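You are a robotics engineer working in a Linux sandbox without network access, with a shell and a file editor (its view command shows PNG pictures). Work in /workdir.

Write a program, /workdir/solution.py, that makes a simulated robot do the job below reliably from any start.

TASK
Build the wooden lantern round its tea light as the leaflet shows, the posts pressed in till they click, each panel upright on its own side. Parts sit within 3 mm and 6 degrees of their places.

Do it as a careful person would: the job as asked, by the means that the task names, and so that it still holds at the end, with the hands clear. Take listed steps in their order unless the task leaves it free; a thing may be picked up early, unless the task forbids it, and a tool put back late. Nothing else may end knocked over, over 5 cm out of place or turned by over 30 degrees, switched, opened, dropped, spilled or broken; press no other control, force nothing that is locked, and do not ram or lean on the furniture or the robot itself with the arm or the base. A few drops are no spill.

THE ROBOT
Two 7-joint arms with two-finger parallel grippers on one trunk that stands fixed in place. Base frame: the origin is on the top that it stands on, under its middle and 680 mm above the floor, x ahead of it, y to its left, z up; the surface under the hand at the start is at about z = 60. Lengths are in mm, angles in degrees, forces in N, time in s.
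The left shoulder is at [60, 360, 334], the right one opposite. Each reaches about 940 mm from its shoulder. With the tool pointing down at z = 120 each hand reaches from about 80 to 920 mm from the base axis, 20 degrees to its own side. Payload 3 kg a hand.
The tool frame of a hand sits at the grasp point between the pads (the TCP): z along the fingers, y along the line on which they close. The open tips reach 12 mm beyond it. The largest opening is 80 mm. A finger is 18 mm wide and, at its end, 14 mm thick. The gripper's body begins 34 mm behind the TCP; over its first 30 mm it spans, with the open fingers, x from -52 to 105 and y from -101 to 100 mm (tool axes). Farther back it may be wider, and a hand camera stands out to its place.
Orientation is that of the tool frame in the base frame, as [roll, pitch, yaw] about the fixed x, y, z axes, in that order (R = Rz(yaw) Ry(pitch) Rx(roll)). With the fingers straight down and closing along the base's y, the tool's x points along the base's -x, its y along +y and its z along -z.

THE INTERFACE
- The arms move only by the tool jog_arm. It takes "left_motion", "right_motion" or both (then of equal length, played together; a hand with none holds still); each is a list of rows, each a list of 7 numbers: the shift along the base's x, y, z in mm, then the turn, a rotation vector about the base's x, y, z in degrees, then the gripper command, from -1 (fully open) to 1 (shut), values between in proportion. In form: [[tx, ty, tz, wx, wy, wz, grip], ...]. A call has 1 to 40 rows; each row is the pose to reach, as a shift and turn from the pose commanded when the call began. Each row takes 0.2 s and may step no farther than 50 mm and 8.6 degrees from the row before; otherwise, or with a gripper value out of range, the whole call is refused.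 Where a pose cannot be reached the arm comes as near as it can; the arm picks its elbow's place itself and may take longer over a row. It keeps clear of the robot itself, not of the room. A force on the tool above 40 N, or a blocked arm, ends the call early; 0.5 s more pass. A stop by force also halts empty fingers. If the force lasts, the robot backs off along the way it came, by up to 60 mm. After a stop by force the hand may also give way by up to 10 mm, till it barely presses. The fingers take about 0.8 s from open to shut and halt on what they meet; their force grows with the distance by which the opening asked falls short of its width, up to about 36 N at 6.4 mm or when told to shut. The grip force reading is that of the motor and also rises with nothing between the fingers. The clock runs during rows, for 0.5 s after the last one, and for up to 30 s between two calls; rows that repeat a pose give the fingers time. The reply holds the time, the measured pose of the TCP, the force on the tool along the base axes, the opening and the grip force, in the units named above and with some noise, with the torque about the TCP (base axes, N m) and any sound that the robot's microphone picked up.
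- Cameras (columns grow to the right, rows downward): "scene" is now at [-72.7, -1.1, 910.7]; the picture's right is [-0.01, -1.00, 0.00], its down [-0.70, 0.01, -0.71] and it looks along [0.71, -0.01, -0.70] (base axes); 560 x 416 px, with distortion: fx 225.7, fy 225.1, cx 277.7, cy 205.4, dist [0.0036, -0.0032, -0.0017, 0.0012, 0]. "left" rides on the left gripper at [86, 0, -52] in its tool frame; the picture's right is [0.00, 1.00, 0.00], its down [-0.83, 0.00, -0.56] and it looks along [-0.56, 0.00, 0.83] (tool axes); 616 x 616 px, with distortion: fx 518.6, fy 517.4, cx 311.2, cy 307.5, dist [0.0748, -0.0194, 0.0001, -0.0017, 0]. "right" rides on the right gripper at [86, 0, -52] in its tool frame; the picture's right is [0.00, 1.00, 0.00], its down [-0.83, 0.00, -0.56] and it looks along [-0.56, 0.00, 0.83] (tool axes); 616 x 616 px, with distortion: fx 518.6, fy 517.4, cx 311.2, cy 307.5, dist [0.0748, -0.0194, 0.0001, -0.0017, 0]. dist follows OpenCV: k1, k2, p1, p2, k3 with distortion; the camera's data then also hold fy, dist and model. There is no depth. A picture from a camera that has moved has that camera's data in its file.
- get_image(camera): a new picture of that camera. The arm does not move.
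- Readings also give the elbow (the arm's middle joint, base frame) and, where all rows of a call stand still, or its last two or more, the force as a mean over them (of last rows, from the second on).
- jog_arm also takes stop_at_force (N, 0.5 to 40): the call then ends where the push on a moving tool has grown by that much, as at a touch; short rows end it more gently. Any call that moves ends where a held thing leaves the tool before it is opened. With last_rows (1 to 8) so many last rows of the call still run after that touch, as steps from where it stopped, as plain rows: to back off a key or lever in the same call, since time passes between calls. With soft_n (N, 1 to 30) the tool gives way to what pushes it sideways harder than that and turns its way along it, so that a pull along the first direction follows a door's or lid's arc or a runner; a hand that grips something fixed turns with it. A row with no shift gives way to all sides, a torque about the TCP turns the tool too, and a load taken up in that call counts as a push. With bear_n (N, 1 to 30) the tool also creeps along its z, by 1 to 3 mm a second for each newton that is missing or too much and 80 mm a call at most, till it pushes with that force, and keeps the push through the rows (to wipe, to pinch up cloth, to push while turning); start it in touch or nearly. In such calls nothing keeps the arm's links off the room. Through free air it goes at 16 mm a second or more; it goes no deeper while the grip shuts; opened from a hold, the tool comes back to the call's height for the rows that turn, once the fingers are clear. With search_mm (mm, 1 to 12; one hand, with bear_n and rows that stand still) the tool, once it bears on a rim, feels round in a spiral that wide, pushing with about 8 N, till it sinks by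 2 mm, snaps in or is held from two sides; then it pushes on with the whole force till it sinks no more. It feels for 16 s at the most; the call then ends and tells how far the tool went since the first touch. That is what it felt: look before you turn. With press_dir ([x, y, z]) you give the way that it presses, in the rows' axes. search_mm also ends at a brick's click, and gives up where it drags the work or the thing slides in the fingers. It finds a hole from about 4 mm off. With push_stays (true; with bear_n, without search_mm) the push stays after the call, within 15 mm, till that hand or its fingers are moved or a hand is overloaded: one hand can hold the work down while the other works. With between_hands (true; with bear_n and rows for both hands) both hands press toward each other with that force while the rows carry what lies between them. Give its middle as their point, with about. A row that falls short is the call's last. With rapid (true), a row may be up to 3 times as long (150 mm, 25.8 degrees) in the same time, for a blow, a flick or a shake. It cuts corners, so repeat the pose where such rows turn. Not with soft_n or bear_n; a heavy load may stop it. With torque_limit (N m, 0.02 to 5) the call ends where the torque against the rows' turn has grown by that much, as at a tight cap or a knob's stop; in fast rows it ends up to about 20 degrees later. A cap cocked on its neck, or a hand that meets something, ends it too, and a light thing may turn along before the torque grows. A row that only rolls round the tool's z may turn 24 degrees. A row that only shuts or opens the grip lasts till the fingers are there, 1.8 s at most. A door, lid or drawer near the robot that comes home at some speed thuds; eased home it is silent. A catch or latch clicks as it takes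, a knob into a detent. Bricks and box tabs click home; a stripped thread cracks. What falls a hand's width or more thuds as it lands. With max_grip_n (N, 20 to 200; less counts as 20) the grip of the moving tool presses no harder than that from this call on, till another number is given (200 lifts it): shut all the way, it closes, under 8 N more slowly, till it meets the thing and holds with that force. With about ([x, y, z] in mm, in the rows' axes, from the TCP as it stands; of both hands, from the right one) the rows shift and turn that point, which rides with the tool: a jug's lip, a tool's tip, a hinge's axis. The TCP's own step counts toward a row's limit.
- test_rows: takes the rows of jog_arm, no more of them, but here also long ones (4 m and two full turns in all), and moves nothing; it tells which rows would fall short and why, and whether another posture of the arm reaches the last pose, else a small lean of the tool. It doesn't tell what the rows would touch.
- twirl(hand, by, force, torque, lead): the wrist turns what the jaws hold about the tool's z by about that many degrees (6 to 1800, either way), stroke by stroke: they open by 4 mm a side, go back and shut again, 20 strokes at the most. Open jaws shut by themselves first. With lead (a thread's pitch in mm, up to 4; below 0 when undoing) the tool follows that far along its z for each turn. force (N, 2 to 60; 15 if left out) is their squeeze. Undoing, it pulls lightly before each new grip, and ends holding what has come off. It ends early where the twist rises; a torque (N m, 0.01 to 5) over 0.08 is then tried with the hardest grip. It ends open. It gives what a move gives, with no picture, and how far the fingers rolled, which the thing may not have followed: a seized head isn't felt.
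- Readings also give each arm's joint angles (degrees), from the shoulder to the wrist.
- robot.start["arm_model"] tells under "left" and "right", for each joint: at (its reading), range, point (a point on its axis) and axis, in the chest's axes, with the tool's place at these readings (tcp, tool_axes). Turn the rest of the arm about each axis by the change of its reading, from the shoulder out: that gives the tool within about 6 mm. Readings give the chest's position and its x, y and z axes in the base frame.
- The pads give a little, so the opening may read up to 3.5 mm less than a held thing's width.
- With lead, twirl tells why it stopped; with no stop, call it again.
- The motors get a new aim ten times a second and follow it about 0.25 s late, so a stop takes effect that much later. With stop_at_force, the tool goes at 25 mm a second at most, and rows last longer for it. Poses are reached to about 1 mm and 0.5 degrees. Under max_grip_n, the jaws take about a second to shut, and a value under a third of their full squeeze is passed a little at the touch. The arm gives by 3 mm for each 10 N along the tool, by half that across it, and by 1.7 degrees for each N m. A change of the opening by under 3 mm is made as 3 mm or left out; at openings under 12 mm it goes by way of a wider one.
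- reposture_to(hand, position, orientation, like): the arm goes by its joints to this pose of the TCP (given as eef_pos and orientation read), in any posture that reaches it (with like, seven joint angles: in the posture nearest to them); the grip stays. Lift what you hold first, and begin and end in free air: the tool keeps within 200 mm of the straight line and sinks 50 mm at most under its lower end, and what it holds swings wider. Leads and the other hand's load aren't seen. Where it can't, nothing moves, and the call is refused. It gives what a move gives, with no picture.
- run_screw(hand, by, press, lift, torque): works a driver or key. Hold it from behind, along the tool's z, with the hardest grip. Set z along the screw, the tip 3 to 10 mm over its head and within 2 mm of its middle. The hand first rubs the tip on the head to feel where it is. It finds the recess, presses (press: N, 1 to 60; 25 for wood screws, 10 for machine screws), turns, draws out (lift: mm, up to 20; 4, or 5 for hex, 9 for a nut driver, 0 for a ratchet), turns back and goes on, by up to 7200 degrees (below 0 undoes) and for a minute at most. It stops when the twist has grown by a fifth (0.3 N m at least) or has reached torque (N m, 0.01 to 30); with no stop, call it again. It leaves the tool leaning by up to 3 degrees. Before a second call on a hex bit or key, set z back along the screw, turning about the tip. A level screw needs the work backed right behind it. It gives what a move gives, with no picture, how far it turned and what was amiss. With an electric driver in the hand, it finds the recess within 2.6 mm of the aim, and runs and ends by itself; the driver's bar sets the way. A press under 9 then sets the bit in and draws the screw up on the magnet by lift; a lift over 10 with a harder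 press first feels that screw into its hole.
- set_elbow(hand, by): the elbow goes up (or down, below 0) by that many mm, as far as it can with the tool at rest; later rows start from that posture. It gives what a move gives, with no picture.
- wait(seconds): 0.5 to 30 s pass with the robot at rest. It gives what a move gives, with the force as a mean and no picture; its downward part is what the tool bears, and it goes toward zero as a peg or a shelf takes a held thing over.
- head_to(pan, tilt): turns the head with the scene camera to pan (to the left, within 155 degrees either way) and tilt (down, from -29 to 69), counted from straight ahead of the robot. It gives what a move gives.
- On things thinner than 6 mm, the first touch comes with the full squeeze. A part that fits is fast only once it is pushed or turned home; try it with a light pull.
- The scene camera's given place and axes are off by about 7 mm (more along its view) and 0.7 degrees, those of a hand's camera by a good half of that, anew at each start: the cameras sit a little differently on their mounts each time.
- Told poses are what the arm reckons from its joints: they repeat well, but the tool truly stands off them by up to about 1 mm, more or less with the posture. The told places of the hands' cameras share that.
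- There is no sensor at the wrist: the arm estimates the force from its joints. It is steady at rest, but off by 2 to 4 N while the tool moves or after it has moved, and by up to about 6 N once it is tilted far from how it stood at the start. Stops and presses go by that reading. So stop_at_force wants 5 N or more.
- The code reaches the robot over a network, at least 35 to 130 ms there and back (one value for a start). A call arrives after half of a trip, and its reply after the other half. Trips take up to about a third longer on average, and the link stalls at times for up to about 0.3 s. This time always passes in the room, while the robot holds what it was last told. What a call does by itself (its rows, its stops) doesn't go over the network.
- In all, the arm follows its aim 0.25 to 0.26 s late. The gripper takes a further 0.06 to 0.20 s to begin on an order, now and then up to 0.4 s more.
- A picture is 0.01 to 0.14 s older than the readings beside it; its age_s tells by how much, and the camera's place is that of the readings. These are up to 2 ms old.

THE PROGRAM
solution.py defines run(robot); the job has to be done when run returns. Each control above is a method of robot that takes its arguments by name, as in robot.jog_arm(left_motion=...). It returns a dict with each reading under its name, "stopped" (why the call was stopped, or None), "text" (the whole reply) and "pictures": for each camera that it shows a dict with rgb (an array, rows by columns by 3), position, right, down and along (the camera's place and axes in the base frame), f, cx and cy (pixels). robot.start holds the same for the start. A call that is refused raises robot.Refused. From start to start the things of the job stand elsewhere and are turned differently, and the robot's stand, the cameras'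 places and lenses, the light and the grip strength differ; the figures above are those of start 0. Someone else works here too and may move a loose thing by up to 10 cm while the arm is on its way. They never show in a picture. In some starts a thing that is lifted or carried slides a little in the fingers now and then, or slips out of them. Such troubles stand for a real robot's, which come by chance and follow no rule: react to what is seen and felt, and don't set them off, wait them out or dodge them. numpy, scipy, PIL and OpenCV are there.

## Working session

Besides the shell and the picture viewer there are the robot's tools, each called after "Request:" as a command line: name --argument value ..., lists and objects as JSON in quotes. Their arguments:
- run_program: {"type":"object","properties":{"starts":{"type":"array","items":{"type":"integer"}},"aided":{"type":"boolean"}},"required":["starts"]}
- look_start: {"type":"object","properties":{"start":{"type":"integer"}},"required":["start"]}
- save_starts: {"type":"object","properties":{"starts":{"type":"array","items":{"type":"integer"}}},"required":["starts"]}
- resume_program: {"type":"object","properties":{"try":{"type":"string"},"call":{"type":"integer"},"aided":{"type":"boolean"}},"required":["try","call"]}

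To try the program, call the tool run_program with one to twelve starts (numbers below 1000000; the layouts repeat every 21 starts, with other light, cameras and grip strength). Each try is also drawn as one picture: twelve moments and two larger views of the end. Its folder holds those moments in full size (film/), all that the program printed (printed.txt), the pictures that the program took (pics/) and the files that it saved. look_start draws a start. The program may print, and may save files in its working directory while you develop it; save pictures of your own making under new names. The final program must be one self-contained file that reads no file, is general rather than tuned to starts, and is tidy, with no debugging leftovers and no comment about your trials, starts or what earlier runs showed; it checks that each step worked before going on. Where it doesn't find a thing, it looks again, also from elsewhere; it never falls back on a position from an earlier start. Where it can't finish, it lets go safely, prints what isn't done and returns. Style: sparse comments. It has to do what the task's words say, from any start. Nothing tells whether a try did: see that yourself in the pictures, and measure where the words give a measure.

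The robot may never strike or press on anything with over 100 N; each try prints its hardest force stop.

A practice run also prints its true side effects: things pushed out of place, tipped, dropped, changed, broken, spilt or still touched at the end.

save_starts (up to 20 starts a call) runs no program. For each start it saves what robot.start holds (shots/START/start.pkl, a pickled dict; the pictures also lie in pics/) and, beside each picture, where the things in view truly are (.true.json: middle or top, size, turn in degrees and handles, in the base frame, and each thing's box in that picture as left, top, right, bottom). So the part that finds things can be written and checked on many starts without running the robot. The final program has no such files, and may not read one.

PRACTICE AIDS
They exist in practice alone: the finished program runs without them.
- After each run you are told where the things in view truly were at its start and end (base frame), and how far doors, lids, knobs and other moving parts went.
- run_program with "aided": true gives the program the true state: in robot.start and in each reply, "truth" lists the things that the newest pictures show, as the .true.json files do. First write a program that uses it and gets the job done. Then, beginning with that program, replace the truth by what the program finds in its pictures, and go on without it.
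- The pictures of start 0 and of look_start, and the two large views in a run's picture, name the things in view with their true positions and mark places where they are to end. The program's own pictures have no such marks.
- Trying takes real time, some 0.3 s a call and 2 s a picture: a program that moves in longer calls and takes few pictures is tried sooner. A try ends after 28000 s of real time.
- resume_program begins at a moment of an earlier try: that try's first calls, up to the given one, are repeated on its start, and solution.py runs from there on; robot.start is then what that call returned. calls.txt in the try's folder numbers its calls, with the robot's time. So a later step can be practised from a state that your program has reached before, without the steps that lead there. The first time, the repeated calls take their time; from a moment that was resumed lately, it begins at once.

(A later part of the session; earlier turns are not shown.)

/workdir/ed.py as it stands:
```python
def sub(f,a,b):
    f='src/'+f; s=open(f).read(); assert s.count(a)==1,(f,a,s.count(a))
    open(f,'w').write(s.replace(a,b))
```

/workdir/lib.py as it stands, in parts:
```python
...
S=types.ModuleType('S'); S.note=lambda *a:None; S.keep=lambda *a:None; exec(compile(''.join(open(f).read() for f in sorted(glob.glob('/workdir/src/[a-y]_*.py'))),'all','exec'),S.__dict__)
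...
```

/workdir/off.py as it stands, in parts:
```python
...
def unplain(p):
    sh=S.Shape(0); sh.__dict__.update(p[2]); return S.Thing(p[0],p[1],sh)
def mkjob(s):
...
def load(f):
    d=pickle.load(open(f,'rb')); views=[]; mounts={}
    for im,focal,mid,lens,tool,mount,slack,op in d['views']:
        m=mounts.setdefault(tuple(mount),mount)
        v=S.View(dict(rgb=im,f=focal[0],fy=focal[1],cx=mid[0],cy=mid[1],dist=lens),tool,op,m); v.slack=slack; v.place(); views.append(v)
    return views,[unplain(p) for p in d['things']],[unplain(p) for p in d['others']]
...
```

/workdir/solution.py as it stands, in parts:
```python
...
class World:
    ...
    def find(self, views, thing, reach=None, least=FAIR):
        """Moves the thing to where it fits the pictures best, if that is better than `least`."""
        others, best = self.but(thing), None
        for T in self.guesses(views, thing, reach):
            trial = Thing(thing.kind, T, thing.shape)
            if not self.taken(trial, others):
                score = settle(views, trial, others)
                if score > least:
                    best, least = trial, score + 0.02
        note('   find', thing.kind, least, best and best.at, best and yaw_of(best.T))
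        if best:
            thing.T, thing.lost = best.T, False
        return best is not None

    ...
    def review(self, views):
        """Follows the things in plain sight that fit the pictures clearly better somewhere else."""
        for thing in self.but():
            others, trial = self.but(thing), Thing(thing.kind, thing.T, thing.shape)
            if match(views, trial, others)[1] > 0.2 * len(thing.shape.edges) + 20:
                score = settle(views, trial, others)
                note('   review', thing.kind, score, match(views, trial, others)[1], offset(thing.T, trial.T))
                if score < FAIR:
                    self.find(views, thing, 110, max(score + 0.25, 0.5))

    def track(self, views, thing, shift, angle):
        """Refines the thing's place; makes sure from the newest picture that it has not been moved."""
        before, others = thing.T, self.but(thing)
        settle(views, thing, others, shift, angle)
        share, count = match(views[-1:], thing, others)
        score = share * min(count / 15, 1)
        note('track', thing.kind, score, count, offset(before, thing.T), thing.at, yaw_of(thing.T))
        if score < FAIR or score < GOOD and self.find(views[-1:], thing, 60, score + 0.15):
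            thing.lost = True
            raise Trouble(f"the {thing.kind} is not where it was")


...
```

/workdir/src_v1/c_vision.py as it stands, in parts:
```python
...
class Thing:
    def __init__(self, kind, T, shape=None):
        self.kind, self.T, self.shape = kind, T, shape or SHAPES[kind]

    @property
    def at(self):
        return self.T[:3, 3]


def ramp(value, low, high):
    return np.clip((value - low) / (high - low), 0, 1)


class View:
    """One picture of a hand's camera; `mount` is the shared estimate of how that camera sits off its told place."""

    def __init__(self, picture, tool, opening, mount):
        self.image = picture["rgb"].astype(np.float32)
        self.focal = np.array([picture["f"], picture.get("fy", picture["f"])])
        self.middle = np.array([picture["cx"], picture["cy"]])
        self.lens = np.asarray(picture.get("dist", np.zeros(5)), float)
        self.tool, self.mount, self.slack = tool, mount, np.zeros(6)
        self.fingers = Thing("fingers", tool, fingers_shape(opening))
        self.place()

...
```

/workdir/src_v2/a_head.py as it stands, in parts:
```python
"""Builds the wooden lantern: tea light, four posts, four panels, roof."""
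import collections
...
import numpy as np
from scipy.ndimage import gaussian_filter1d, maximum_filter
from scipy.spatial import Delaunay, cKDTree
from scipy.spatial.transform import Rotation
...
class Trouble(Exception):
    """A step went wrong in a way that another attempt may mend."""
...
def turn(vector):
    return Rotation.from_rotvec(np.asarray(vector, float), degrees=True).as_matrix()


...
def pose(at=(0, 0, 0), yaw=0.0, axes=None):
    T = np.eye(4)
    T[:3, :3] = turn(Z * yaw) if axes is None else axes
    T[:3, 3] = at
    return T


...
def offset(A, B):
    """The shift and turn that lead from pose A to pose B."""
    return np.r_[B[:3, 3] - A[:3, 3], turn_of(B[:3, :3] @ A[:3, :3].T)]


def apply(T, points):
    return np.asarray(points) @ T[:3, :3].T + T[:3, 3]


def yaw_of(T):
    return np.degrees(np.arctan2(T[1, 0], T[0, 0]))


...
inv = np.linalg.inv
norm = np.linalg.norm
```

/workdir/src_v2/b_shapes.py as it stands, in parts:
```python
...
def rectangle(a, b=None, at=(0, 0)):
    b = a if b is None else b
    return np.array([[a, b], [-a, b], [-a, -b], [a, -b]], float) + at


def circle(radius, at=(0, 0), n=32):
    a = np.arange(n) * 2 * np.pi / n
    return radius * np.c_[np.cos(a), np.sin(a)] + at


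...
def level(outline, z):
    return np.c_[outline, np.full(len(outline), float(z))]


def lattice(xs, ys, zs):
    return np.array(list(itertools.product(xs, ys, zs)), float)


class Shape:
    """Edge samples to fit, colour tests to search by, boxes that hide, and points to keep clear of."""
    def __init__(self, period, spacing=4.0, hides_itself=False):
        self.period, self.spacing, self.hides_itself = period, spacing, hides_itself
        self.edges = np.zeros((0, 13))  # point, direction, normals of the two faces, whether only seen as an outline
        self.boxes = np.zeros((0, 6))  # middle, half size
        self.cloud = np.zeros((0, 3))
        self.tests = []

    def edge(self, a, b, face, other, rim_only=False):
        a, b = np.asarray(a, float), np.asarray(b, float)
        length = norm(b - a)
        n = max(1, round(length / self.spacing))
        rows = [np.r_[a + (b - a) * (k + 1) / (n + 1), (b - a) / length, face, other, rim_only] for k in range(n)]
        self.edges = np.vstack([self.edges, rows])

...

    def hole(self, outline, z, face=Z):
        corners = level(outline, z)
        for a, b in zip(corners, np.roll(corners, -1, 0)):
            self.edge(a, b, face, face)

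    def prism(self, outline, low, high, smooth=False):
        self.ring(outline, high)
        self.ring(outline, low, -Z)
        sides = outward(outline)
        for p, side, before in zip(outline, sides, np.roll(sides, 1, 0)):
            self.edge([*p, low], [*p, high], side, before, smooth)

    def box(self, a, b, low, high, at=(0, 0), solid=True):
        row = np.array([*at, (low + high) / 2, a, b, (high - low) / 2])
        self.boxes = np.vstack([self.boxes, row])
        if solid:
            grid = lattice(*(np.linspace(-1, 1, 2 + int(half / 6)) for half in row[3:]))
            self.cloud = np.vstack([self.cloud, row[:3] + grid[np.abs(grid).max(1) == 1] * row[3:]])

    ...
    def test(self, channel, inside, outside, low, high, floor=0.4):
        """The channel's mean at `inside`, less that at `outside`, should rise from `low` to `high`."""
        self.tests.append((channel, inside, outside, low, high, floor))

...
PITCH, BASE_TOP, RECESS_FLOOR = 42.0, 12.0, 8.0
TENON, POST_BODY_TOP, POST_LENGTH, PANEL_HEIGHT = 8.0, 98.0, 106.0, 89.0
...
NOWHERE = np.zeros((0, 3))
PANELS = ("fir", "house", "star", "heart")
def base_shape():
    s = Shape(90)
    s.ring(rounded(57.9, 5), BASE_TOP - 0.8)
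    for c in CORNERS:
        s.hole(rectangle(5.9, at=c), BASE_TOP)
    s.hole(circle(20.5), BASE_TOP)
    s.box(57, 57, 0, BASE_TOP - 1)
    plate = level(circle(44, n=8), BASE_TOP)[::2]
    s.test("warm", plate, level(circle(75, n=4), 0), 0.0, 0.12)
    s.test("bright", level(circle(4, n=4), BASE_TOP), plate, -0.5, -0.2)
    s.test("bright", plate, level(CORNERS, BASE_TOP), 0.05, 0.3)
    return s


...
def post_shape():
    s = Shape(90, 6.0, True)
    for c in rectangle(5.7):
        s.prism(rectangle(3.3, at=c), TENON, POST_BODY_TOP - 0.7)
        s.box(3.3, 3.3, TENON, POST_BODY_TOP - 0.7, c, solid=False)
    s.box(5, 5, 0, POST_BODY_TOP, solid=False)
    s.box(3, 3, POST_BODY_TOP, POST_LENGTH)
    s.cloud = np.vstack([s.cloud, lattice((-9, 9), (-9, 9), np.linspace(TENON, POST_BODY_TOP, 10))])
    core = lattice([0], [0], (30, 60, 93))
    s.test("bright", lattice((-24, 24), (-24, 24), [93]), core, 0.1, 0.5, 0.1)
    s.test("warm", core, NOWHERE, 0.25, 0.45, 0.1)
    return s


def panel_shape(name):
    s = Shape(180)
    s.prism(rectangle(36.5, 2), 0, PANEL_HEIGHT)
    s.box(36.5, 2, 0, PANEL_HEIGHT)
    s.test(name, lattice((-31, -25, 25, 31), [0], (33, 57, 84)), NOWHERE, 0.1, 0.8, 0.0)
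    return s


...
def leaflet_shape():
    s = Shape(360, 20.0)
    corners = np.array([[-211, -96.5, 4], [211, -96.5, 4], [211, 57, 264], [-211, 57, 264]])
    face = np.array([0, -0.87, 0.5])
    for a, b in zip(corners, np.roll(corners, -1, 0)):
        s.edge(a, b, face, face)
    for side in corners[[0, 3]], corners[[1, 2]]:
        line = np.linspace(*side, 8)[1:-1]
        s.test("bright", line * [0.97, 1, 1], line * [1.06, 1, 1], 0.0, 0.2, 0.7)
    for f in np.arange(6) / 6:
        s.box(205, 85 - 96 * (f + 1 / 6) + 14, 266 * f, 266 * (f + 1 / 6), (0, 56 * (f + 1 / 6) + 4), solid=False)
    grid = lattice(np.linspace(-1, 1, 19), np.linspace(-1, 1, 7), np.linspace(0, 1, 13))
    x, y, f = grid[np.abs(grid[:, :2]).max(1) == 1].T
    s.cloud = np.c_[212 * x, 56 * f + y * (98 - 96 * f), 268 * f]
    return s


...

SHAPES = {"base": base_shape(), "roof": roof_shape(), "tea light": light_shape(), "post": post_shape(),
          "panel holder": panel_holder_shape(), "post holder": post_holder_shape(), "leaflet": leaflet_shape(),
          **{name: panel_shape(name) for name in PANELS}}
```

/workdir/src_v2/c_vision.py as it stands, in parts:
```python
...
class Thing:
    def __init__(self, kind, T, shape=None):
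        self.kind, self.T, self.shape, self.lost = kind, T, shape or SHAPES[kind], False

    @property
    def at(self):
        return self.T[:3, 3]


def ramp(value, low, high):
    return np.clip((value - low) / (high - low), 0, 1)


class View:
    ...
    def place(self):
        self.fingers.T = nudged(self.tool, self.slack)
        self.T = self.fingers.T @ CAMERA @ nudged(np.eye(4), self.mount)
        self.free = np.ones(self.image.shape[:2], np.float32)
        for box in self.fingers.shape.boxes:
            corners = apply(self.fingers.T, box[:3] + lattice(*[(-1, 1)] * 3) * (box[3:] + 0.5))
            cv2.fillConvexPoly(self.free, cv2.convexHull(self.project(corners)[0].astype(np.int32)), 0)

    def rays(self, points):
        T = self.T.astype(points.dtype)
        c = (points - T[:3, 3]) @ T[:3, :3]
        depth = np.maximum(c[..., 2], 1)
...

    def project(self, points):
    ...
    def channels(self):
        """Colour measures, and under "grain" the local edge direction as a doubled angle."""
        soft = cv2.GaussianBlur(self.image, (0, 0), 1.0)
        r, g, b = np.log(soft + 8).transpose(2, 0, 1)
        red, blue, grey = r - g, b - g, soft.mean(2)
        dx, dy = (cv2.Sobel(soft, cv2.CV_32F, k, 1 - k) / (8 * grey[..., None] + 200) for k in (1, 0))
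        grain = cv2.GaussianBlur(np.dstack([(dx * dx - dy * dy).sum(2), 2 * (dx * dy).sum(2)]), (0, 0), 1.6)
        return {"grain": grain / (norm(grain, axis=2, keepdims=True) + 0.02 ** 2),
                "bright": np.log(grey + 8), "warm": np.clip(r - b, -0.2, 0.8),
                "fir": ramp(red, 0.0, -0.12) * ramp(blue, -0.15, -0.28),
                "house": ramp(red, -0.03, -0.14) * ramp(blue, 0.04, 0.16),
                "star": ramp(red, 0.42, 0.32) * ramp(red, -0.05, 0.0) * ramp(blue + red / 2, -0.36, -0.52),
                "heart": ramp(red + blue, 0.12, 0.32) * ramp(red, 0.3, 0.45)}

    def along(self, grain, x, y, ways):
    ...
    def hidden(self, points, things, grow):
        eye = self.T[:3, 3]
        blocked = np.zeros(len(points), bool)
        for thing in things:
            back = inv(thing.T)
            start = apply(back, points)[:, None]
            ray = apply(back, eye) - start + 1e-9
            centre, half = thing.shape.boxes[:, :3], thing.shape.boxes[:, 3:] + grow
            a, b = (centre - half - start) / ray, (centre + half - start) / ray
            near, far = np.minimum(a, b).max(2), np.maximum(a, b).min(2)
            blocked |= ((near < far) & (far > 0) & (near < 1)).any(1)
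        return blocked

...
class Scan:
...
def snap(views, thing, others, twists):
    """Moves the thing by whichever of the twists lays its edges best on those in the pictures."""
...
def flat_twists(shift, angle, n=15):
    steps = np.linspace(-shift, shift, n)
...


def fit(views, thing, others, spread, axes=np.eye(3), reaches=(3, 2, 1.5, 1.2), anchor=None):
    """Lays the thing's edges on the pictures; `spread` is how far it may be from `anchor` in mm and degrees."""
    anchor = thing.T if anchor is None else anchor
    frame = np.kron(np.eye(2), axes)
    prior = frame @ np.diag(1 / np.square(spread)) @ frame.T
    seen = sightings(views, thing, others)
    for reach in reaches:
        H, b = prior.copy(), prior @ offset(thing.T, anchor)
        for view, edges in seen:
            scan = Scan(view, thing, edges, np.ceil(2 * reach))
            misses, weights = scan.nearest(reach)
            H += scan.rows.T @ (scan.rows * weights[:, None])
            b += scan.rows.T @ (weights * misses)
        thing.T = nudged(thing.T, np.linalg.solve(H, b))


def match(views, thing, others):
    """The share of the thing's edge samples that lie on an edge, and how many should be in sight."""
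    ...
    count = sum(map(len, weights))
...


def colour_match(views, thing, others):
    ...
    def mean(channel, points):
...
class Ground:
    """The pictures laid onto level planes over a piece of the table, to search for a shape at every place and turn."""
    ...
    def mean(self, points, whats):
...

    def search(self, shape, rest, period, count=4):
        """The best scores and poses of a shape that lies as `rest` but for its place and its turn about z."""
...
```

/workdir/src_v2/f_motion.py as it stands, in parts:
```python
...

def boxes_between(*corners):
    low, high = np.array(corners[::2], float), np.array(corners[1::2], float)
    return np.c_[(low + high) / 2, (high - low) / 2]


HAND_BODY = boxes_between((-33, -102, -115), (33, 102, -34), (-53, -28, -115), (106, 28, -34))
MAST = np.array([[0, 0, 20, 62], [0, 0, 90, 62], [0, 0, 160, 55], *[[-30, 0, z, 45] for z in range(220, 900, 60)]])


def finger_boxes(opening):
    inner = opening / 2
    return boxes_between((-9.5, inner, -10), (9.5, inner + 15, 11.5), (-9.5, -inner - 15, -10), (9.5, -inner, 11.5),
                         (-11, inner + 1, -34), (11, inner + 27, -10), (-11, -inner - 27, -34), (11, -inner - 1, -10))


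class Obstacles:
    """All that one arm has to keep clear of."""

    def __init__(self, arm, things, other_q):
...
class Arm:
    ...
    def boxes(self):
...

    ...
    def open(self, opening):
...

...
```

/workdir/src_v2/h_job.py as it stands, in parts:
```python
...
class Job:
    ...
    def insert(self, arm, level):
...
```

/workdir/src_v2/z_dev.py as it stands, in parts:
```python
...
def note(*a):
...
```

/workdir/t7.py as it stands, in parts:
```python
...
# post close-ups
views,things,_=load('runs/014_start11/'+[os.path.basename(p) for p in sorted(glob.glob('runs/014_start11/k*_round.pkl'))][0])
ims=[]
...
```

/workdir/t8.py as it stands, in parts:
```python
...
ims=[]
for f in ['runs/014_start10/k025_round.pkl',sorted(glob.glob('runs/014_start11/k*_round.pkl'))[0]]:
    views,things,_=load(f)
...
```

View /workdir/v/a.png

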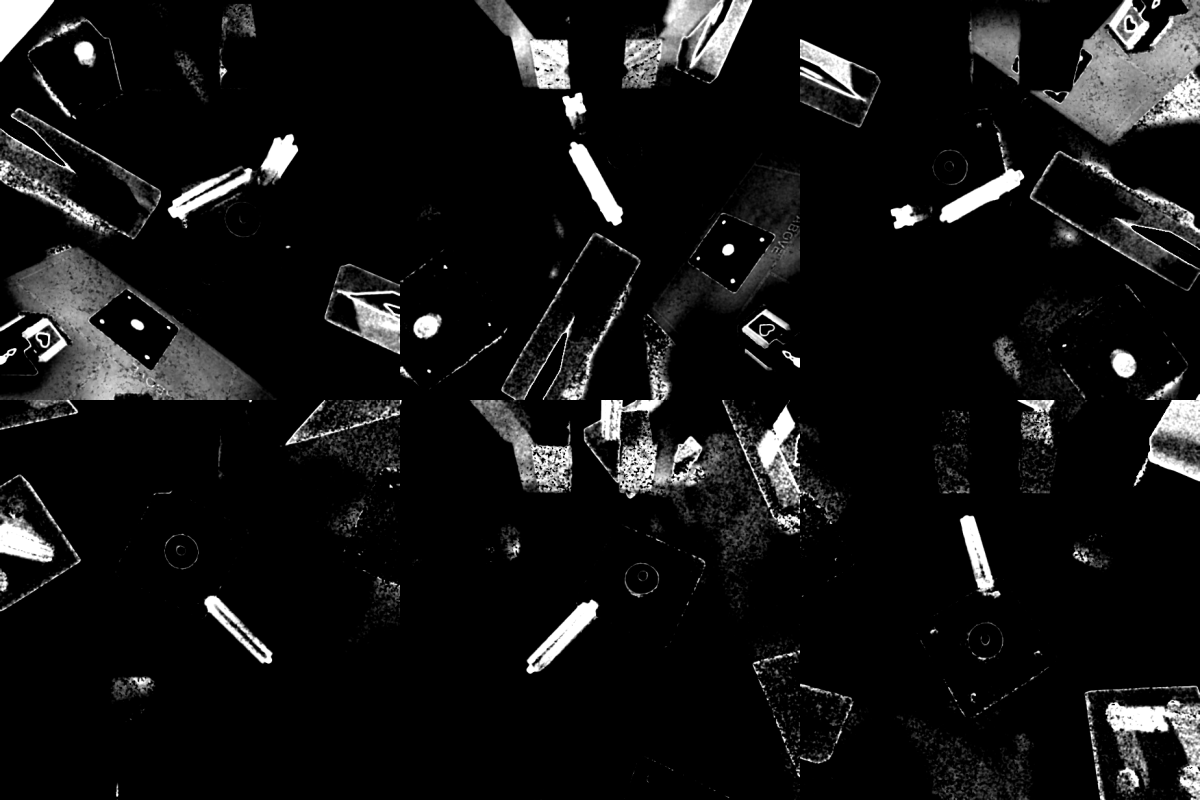

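```bash
cd /workdir && python - <<'E'
from ed import sub
B='b_shapes.py'
sub(B,'''        self.cloud = np.zeros((0, 3))
        self.tests = []
''','''        self.cloud = np.zeros((0, 3))
        self.painted = np.zeros((0, 3))  # points that show the part's own hue from every side
        self.tests = []

    @property
    def middle(self):
        return (self.cloud.min(0) + self.cloud.max(0)) / 2
''')
sub(B,'''    def hole(self, outline, z, face=Z):
        corners = level(outline, z)
        for a, b in zip(corners, np.roll(corners, -1, 0)):
            self.edge(a, b, face, face)
''','''    def drawing(self, corners, face):
        for a, b in zip(corners, np.roll(corners, -1, 0)):
            self.edge(a, b, face, face)

    def hole(self, outline, z):
        self.drawing(level(outline, z), Z)
''')
sub(B,'2 + int(half / 6))','2 + int(half / 4))')
sub(B,'''    s.box(57, 57, 0, BASE_TOP - 1)
''','''    s.box(57, 57, 0, BASE_TOP - 1)
    s.cloud *= [58 / 57, 58 / 57, BASE_TOP / (BASE_TOP - 1)]
''')
sub(B,'''    s.box(3, 3, POST_BODY_TOP, POST_LENGTH)
    s.cloud = np.vstack([s.cloud, lattice((-9, 9), (-9, 9), np.linspace(TENON, POST_BODY_TOP, 10))])
    core = lattice([0], [0], (30, 60, 93))
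    s.test("bright", lattice((-24, 24), (-24, 24), [93]), core, 0.1, 0.5, 0.1)
    s.test("warm", core, NOWHERE, 0.25, 0.45, 0.1)
    return s


def panel_shape(name):
    s = Shape(180)
    s.prism(rectangle(36.5, 2), 0, PANEL_HEIGHT)
    s.box(36.5, 2, 0, PANEL_HEIGHT)
    s.test(name, lattice((-31, -25, 25, 31), [0], (33, 57, 84)), NOWHERE, 0.1, 0.8, 0.0)
    return s
''','''    s.box(2, 2, POST_BODY_TOP, POST_LENGTH - 1)
    s.spacing = 2.5
    s.prism(rectangle(4.9), 0.6, TENON)
    s.prism(circle(3, n=10), POST_BODY_TOP, POST_LENGTH - 0.8, True)
    body = lattice((-9, 0, 9), (-9, 0, 9), np.linspace(TENON, POST_BODY_TOP, 12))
    s.cloud = np.vstack([s.cloud, body[body[:, :2].any(1)], level(rectangle(5), 0)])
    s.painted = np.vstack([lattice((-6, 6), (-6, 6), np.linspace(11, 95, 9)), Z * 3, Z * 103])
    s.test("post", lattice((-5, 5), (-5, 5), (45, 70, 93)), NOWHERE, 0.1, 0.5, 0.1)
    return s


MOTIFS = {  # the right half of each, from the top down
    "fir": [(0, 75), (11.5, 55), (7, 55), (14.5, 44), (8, 44), (18.5, 32), (3.5, 32), (3.5, 22)],
    "house": [(0, 75), (19, 56), (17, 56), (17, 28), (5, 28), (5, 46)],
    "star": [(0, 71), (6, 54.5), (22, 54.5), (10, 44.5), (13.5, 29), (0, 38)],
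    "heart": [(0, 55), (4, 62), (11, 65), (18, 62.5), (22, 55), (19, 46), (0, 28)],
}


def panel_shape(name):
    s = Shape(180)
    s.prism(rectangle(36.5, 2), 0, PANEL_HEIGHT)
    s.box(36.5, 2, 0, PANEL_HEIGHT)
    half = np.array(MOTIFS[name], float)
    outline = np.vstack([half, (half * [-1, 1])[half[:, 0] > 0][::-1]])
    for side in (-1, 1):
        s.drawing(np.insert(outline, 1, 2.6 * side, 1), side * Y)
    s.spacing = 1.0
    for x, z in itertools.product((-1, 1), (-1, 1)):
        corner = np.array([36.5 * x, 0, (z > 0) * PANEL_HEIGHT])
        s.edge(corner - 2 * Y, corner + 2 * Y, x * X, z * Z)
    rim = lattice(np.linspace(-33, 33, 7), [0], np.linspace(3.5, PANEL_HEIGHT - 3.5, 9))
    s.painted = rim[(np.abs(rim[:, 0]) > 30) | (np.abs(rim[:, 2] - PANEL_HEIGHT / 2) > 38)]
    s.test(name, lattice((-31, -25, 25, 31), [0], (33, 57, 84)), NOWHERE, 0.1, 0.8, 0.0)
    return s
''')
sub(B,'''    face = np.array([0, -0.87, 0.5])
    for a, b in zip(corners, np.roll(corners, -1, 0)):
        s.edge(a, b, face, face)
''','''    s.drawing(corners, np.array([0, -0.87, 0.5]))
''')
sub(B,'''SHAPES = {"base"''','''def boxes_between(*corners):
    low, high = np.array(corners[::2], float), np.array(corners[1::2], float)
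    return np.c_[(low + high) / 2, (high - low) / 2]


@functools.cache
def hand_shape(opening):
    """The gripper's body, in the first two boxes, and its fingers."""
    s, inner = Shape(360), opening / 2
    for x, y, z, a, b, c in boxes_between(
            (-33, -102, -115), (33, 102, -34), (-53, -28, -115), (106, 28, -34),
            (-9.5, inner, -10), (9.5, inner + 15, 11.5), (-9.5, -inner - 15, -10), (9.5, -inner, 11.5),
            (-11, inner + 1, -34), (11, inner + 27, -10), (-11, -inner - 27, -34), (11, -inner - 1, -10)):
        s.box(a, b, z - c, z + c, (x, y))
    return s


SHAPES = {"base"''')
C='c_vision.py'
sub(C,'''        self.kind, self.T, self.shape, self.lost = kind, T, shape or SHAPES[kind], False

    @property
    def at(self):
        return self.T[:3, 3]
''','''        self.kind, self.T, self.shape = kind, T, shape or SHAPES[kind]
        self.lost = self.fallen = self.clicked = False
        self.views = []  # the pictures that a fallen part was found in

    @property
    def at(self):
        return self.T[:3, 3]

    @property
    def middle(self):
        return apply(self.T, self.shape.middle)

    def holds(self, points, grow):
        local = apply(inv(self.T), points)[:, None]
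        return (np.abs(local - self.shape.boxes[:, :3]) < self.shape.boxes[:, 3:] + grow).all(2).any(1)


HUES = {  # middle, tolerance, least saturation
    "post": (-29, 13, 0.1), "fir": (-126, 20, 0.14), "house": (131, 22, 0.14), "star": (-78, 8, 0.35),
    "heart": (-3, 10, 0.28),
}
''')
sub(C,'''        self.free = np.ones(self.image.shape[:2], np.float32)
        for box in self.fingers.shape.boxes:
            corners = apply(self.fingers.T, box[:3] + lattice(*[(-1, 1)] * 3) * (box[3:] + 0.5))
            cv2.fillConvexPoly(self.free, cv2.convexHull(self.project(corners)[0].astype(np.int32)), 0)
''','''        self.free = self.uncovered([(self.fingers.T, box) for box in self.fingers.shape.boxes])

    def uncovered(self, boxes):
        mask = np.ones(self.image.shape[:2], np.float32)
        for T, box in boxes:
            corners = apply(T, box[:3] + lattice(*[(-1, 1)] * 3) * (box[3:] + 0.8))
            if self.rays(corners)[2].min() > 10:
                cv2.fillConvexPoly(mask, cv2.convexHull(self.project(corners)[0].astype(np.int32)), 0)
        return mask
''')
sub(C,'''        red, blue, grey = r - g, b - g, soft.mean(2)
''','''        tint, grey = np.dstack([r - g, b - g]), soft.mean(2)
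        some = np.vstack([tint[::6, ::6].reshape(-1, 2), np.zeros((50, 2), np.float32)])
        red, blue = (tint - np.median(some[norm(some, axis=1) < 0.2], 0)).transpose(2, 0, 1)
        hue, saturation = np.degrees(np.arctan2(blue, red)), np.hypot(red, blue)
''')
sub(C,'''                "fir": ramp(red, 0.0, -0.12) * ramp(blue, -0.15, -0.28),
                "house": ramp(red, -0.03, -0.14) * ramp(blue, 0.04, 0.16),
                "star": ramp(red, 0.42, 0.32) * ramp(red, -0.05, 0.0) * ramp(blue + red / 2, -0.36, -0.52),
                "heart": ramp(red + blue, 0.12, 0.32) * ramp(red, 0.3, 0.45)}
''','''                **{kind: ramp(np.abs(hue - middle), width + 8, width) * ramp(saturation, 0.6 * least, 1.3 * least)
                   for kind, (middle, width, least) in HUES.items()}}
''')
sub(C,'(far > 0) & (near < 1)).any(1)','(far > 0) & (far < 1)).any(1)')
sub(C,'''def fit(views,''','''def free_twists(thing, shift, angle, n=2500):
    spin = np.random.default_rng(0).normal(size=(n, 6)) * np.linspace(0, 0.6, n)[:, None]
    return np.c_[shift * spin[:, :3] + np.cross(np.radians(angle * spin[:, 3:]), thing.at - thing.middle), angle * spin[:, 3:]]


def fit(views,''')
open('src/'+C,'a').write('''

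def hue_field(views, kind, others, low, high, cell=3.0):
    """For a grid of points: how surely all pictures show the part's hue there, known things aside."""
    grid = np.stack(np.meshgrid(*(np.arange(a, b, cell, dtype=np.float32) for a, b in zip(low, high)), indexing="ij"), -1)
    tall = [(other.T, box) for other in others for box in other.shape.boxes if box[5] > 15]
    total = count = 0
    for view in views:
        pixels, inside = view.project(grid.reshape(len(grid), -1, 3))
        seen = inside * cv2.remap(view.free * view.uncovered(tall), pixels, None, cv2.INTER_NEAREST)
        total, count = total + seen * cv2.remap(view.channels[kind], pixels, None, cv2.INTER_LINEAR), count + seen
    field, points = (total / np.maximum(count + 0.3, 2.5)).ravel() ** 2, grid.reshape(-1, 3)
    likely = np.nonzero(field > 0.1)[0]
    for other in others:
        near = likely[norm(points[likely] - other.middle, axis=1) < np.ptp(other.shape.cloud, axis=0).max()]
        field[near[other.holds(points[near], 1.5)]] = 0
    return gaussian_filter(field.reshape(grid.shape[:3]), 0.7), points


def fill_hue(views, kind, others, low, high, cell=3.0, n=900):
    """The poses in which a part best fills the space that has its hue."""
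    field, points = hue_field(views, kind, others, low, high, cell)
    rng, shape, weights = np.random.default_rng(0), SHAPES[kind], field.ravel().astype(float) ** 3 + 1e-12
    at = points[rng.choice(len(points), n, p=weights / weights.sum())].astype(float)
    axes, best = turn(rng.normal(size=(n, 3)) * 90), np.zeros(n)
    for k, spread in enumerate(np.geomspace(1, 0.04, 180)):
        new_at = at + rng.normal(size=(n, 3)) * 12 * spread
        new_axes = turn(rng.normal(size=(n, 3)) * 25 * spread) @ axes
        cells = ((shape.painted - shape.middle) @ new_axes.transpose(0, 2, 1) + new_at[:, None] - low) / cell
        score = map_coordinates(field, cells.transpose(2, 0, 1), order=1).mean(1)
        better = score > best
        at[better], axes[better], best[better] = new_at[better], new_axes[better], score[better]
        if k % 45 == 44:
            fitter = np.tile(np.argsort(-best)[:n // 2], 2)
            at, axes, best = at[fitter], axes[fitter], best[fitter]
    poses, live = [], best > max(0.12, best.max() / 2)
    while live.any() and len(poses) < 3:
        k = np.argmax(best * live)
        poses.append(pose(at[k], axes=axes[k]) @ pose(-shape.middle))
        live &= (norm(at - at[k], axis=1) > 10) | (np.abs(axes[:, :, 2] @ axes[k, :, 2]) < 0.97)
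    return poses
''')
sub('a_head.py','from scipy.ndimage import gaussian_filter1d, maximum_filter\n','from scipy.ndimage import gaussian_filter, gaussian_filter1d, map_coordinates, maximum_filter\nfrom scipy.sparse.csgraph import dijkstra\n')
E
cat > src/e_world.py <<'E'


# ---------------------------------------------------------------- what is known of the table

AREA = (90, -480), (1020, 480)
WIDE_AREA = (250, -850), (850, 850)
HOLDER_FLOOR = {"post": 5.0, **{name: 4.0 for name in PANELS}}
KIT = ("leaflet", "leaflet", "post holder", "panel holder", "panel holder", "base", "roof", "tea light", *PANELS,
       *["post"] * 4)
LANDINGS = {  # height and tilt in which a round or flat part may come to rest
    "tea light": [(10, 0), (22, 0), (8, 25), (19, 90), (31, 90), (25, 134), (37, 134)],
    "roof": [(12, 0), (22, 0), (106, 0), (12, 12), (25, 25), (40, 43), (52, 62), (33, 149)],
}
FAIR, GOOD = 0.33, 0.6


def settle(views, thing, others, shift=6.0, angle=6.0):
    """Refines the place of a thing, which stays level unless it has fallen; gives how well it then fits the pictures."""
    if thing.fallen:
        for scale in 1, 0.4:
            snap(views, thing, others, free_twists(thing, scale * shift, scale * angle))
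            fit(views, thing, others, [2, 2, 2, 2, 2, 2])
    else:
        snap(views, thing, others, flat_twists(shift, angle * (thing.shape.period > 0)))
        fit(views, thing, others, [4, 4, 0.4, 0.1, 0.1, 3])
    share, count = match(views, thing, others)
    return share * colour_match(views, thing, others) * min(count / 25, 1)


def end_for_end(thing):
    middle = thing.shape.middle
    return thing.T @ pose(middle, axes=turn(Y * 180)) @ pose(-middle)


class World:
    def __init__(self):
        self.z, self.things = 0.0, []

    def all(self, kind):
        return [thing for thing in self.things if thing.kind == kind and not thing.lost]

    def but(self, *left_out):
        return [thing for thing in self.things if thing not in left_out and not thing.lost]

    def find_table(self, views):
        ground, heights = Ground(views, *AREA, 5.0), np.arange(-90, 181, 15.0)
        scores = [sum(score for kind in ("base", "roof")
                      for score, _ in ground.search(SHAPES[kind], pose(Z * z), 90, 1)) for z in heights]
        self.z = heights[np.argmax(gaussian_filter1d(scores, 0.7))]

    def guesses(self, views, thing, reach):
        kind, shape = thing.kind, thing.shape
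        low, high = WIDE_AREA if kind == "leaflet" else AREA
        if reach:
            low, high = thing.middle[:2] - reach, thing.middle[:2] + reach
        ground = Ground(views, low, high, 4.0 if kind == "leaflet" else 3.0)
        if kind == "post":
            found = [holder.T @ pose([*hole, HOLDER_FLOOR[kind]]) for holder in self.all("post holder") for hole in rectangle(30)]
        else:
            found = [T for _, T in ground.search(shape, pose(Z * (self.z + HOLDER_FLOOR.get(kind, 0))), shape.period, 5)]
        period = 90 if kind == "lantern" else shape.period or 1
        found = [T @ pose(yaw=period * round((yaw_of(thing.T) - yaw_of(T)) / period)) for T in found]
        if kind == "lantern":
            return [T @ pose(yaw=side) for T in found[:3] for side in (0, 90, -90, 180)]
        if thing.fallen and kind in LANDINGS:
            for z, tilt in LANDINGS[kind]:
                rest = pose(Z * (self.z + z), axes=turn(X * tilt))
                found += [T for _, T in ground.search(shape, rest, 360 if tilt else shape.period, 2)]
        elif thing.fallen:
            for T in fill_hue(views, kind, self.but(thing), np.r_[low, self.z - 3], np.r_[high, self.z + 135]):
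                level_side = np.degrees(np.arctan2(T[2, 1], T[2, 0]))
                found += [T @ pose(yaw=level_side + roll) for roll in (0, 22, 45, 68)] if kind == "post" else [T]
        return found

    def find(self, views, thing, reach=None, least=FAIR):
        """Moves the thing to where it fits the pictures best, if that is better than `least`."""
        others, best = self.but(thing), None
        for T in self.guesses(views, thing, reach):
            trial = Thing(thing.kind, T, thing.shape)
            trial.fallen = thing.fallen
            if not any(other.holds(trial.middle[None], [4, 4, 0]).any() for other in others):
                score = settle(views, trial, others)
                if score > least:
                    best, least = trial, score + 0.02
        note('   find', thing.kind, least, best and best.middle, best and best.T[:3, 2], best and yaw_of(best.T))
        if best:
            thing.T, thing.lost = best.T, False
        return best is not None

    def refine_fallen(self, views, thing):
        """Fits a fallen part closely and tells its top from its bottom."""
        others, results = self.but(thing), []
        settle(views, thing, others, 3, 3)
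        for T in [thing.T, end_for_end(thing)] if thing.kind in HUES else [thing.T]:
            thing.T = T
            fit(views, thing, others, [1, 1, 1, 1, 1, 1])
            results.append((match(views, thing, others)[0], thing.T))
        note('   ends', [r[0] for r in results], thing.middle)
        score, thing.T = max(results, key=lambda result: result[0])
        thing.views, thing.lost = views, score < FAIR

    def find_lost(self, views, reach=None):
        for thing in self.things:
            if thing.lost:
                self.find(views, thing, reach)

    def review(self, views):
        """Follows the things in plain sight that fit the pictures clearly better somewhere else."""
        for thing in self.but():
            others, trial = self.but(thing), Thing(thing.kind, thing.T, thing.shape)
            if not thing.fallen and match(views, trial, others)[1] > 0.2 * len(thing.shape.edges) + 20:
                score = settle(views, trial, others)
                note('   review', thing.kind, score, match(views, trial, others)[1], offset(thing.T, trial.T))
                if score < FAIR:
                    self.find(views, thing, 110, max(score + 0.25, 0.5))

    def track(self, views, thing, shift):
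        """Refines the thing's place; makes sure from the newest picture that it has not been moved."""
        before, others = thing.T, self.but(thing)
        settle(views, thing, others, shift, shift)
        share, count = match(views[-1:], thing, others)
        note('track', thing.kind, share, count, offset(before, thing.T), thing.at, yaw_of(thing.T))
        if count < 15 or share > GOOD:
            return
        if not thing.fallen and self.find(views[-1:], thing, 60, max(share + 0.15, FAIR)):
            thing.lost = norm(thing.at - before[:3, 3]) > 10
        else:
            thing.lost = share < FAIR
        if thing.lost:
            raise Trouble(f"the {thing.kind} is not where it was")
E
cat > t9.py <<'E'
from off import *
S.note=lambda *a: print(*a)
for f,kind,at in [('runs/014_start10/k025_round.pkl','post',[361,-141,60]),(sorted(glob.glob('runs/014_start11/k*_round.pkl'))[0],'post',[196,-40,60])]:
    views,things,_=load(f); w=S.World(); w.z=0.
    w.things=[t if t.kind=='lantern' else S.Thing(t.kind,t.T) for t in things]
    t=S.Thing(kind,S.pose(at)); t.fallen=t.lost=True; w.things.append(t); t0=time.time()
    print([ (S.apply(T,t.shape.middle),T[:3,2]) for T in S.fill_hue(views,kind,w.but(),np.r_[np.array(at[:2])-130,-3],np.r_[np.array(at[:2])+130,135])],time.time()-t0)
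    w.find(views,t,130); w.refine_fallen(views,t); print(t.middle,t.T[:3,:3],time.time()-t0)
E
python - <<'E'
s=open('/workdir/off.py').read()
s=s.replace("sh=S.Shape(0); sh.__dict__.update(p[2])","sh=S.Shape(0); sh.__dict__.update(p[2])")
E
python t9.py
```

```text
[(array([ 354.46, -128.7 ,   25.6 ]), array([-0.86,  0.51, -0.09]))] 0.6193408966064453
   find post 0.8541876017845755 [ 354.25 -128.22   21.42] [-0.86  0.51  0.01] 1.137380716825223
   ends [np.float64(0.8338954368012316), np.float64(0.7807320022222484)] [ 353.94 -128.04   21.26]
[ 354.34 -128.27   21.49] [[ 0.02  0.51 -0.86]
 [-0.01  0.86  0.51]
 [ 1.   -0.01  0.02]] 1.8909027576446533
[(array([163.25, -87.9 ,  15.84]), array([0.69, 0.7 , 0.19]))] 0.609426736831665
   find post 0.709672865972104 [162.83 -88.59  15.8 ] [0.69 0.7  0.18] -132.0229044372606
   ends [np.float64(0.6914943841011171), np.float64(0.7767389723156626)] [163.23 -88.17  16.28]
[163.23 -88.17  16.28] [[ 0.11  0.71 -0.69]
 [ 0.13 -0.7  -0.7 ]
 [-0.99 -0.01 -0.17]] 1.9111461639404297
```

```bash
cd /workdir && cat > t10.py <<'E'
from off import *
from multiprocessing import Pool
def one(f):
    views,things,_=load(f); w=S.World(); w.z=[t for t in things if t.kind=='base'][0].at[2]; sc=[]
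    S.note=lambda *a: sc.append(a[2]-0.02)
    w.things=[S.Thing(k,S.pose()) for k in S.KIT]
    for t in w.things: t.lost=True
    w.find_lost(views)
    err=[min(np.linalg.norm(t.at-o.at) for o in things if o.kind==t.kind) for t in w.things]
    return f.split('/')[1]+' '+' '.join(f'{t.kind[:2]}{s*100:.0f}'+('!' if e>2 else '') for t,s,e in zip(w.things,sc,err))
with Pool(2) as p:
    for r in p.imap(one,sorted(glob.glob('runs/01[34]_start*/k001_survey.pkl'))): print(r)
E
OMP_NUM_THREADS=1 python t10.py
```

```text
013_start0 le97 le86 po78 pa83 pa80 ba92 ro95 te92 fi84 ho83 st84 he79 po88 po82 po83 po74
013_start1 le94 le95 po76 pa82 pa77 ba93 ro94 te93 fi83 ho84 st76 he75 po81 po81 po77 po78
013_start10 le97 le96 po75 pa81 pa77 ba92 ro88 te84 fi71 ho79 st83 he73 po84 po81 po83 po82
013_start15 le98 le98 po76 pa80 pa78 ba92 ro97 te89 fi77 ho88 st81 he75! po81 po76 po77 po75
013_start20 le92 le94 po76 pa82 pa82 ba91 ro95 te92 fi80 ho79 st85! he77! po84 po84 po81 po80
013_start7 le95 le95 po76 pa80 pa77 ba93 ro93 te93 fi81 ho81 st81 he77 po78 po78 po77 po75
014_start0 le97 le97 po78 pa83 pa81 ba92 ro95 te91 fi84 ho82 st83 he79 po86 po82 po83 po74
014_start10 le96 le96 po75 pa81 pa77 ba92 ro87 te84 fi71 ho80 st83 he73 po84 po81 po83 po83
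014_start11 le95 le96 po78 pa82 pa78 ba92 ro91 te92 fi74 ho75 st83 he78 po82 po82 po83 po82
014_start13 le98 le98 po75 pa81 pa80 ba93 ro84 te90 fi51! ho77 st78 he77 po81 po82 po80 po81
014_start14 le96 le96 po76 pa79 pa80 ba92 ro92 te90 fi82 ho79 st82 he75 po82 po84 po82 po79
014_start15 le97 le79 po77 pa80 pa78 ba91 ro96 te89 fi77 ho86 st81 he74! po80 po77 po75 po77
014_start16 le98 le98 po76 pa80 pa75 ba91 ro92 te93 fi81 ho78 st77 he72 po82 po78 po78 po71
014_start19 le94 le94 po75 pa83 pa83 ba94 ro92 te91 fi80 ho77 st84 he77 po84 po82 po80 po82
```

```bash
cd /workdir && cat > t11.py <<'E'
from off import *
for f,kind in [('014_start13','fir'),('014_start15','heart'),('013_start20','star'),('013_start20','heart')]:
    views,things,_=load(f'runs/{f}/k001_survey.pkl'); w=S.World(); w.z=[t for t in things if t.kind=='base'][0].at[2]
    w.things=[S.Thing(t.kind,t.T) for t in things]; t=w.all(kind)[0]; print(f,kind,'old',t.at,S.yaw_of(t.T),S.match(views,t,w.but()))
    for T in w.guesses(views,t,None)[:3]:
        tr=S.Thing(kind,T); s=S.settle(views,tr,w.but(t)); print('   ',T[:3,3],round(S.yaw_of(T)),'->',tr.at,round(S.yaw_of(tr.T),1),round(s,2))
E
python t11.py; grep -m4 "TRUE \(star\|heart\)" runs/013_start20/log.txt
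```

```text
014_start13 fir old [ 441.44 -253.77    2.51] 87.8153951208243 (np.float64(0.7811616895571457), 631)
    [ 441.  -264.     2.8] 86 -> [ 441.21 -257.61    2.52] 87.0 0.51
    [ 438.  -309.     2.8] 86 -> [ 442.14 -302.82    2.53] 82.2 0.21
    [ 444.  -213.     2.8] 86 -> [ 441.25 -216.16    2.8 ] 91.7 0.2
014_start15 heart old [ 639.46 -123.41   62.73] 101.14018130224471 (np.float64(0.5502893131678839), 715)
    [ 642.   -123.     62.47] 105 -> [ 641.79 -122.81   63.15] 104.6 0.74
    [ 657.   -180.     62.47] 105 -> [ 654.06 -176.44   62.3 ] 100.2 0.2
    [ 642.   -174.     62.47] 79 -> [ 647.29 -173.92   62.4 ] 83.3 0.12
013_start20 star old [ 599.62 -190.33   62.81] 91.87173212467805 (np.float64(0.6100896947837563), 493)
    [ 600.   -189.     63.07] 86 -> [ 601.54 -189.94   63.33] 88.6 0.85
    [ 597.   -144.     63.07] 99 -> [ 600.67 -141.84   62.81] 92.4 0.39
    [ 603.   -234.     63.07] 92 -> [ 601.   -240.2    63.14] 90.5 0.14
013_start20 heart old [600.14 -87.07  62.73] 89.76738114002207 (np.float64(0.4588702041096726), 866)
    [603.   -84.    63.07] 86 -> [603.59 -85.83  63.17] 88.6 0.77
    [ 600.   -138.     63.07] 86 -> [ 602.64 -141.28   62.94] 88.4 0.31
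    [600.   -48.    63.07] 99 -> [603.55 -51.78  62.73] 91.5 0.06
      TRUE star panel 602 -190 109 89 0
      TRUE heart panel 604 -86 109 89 0
```

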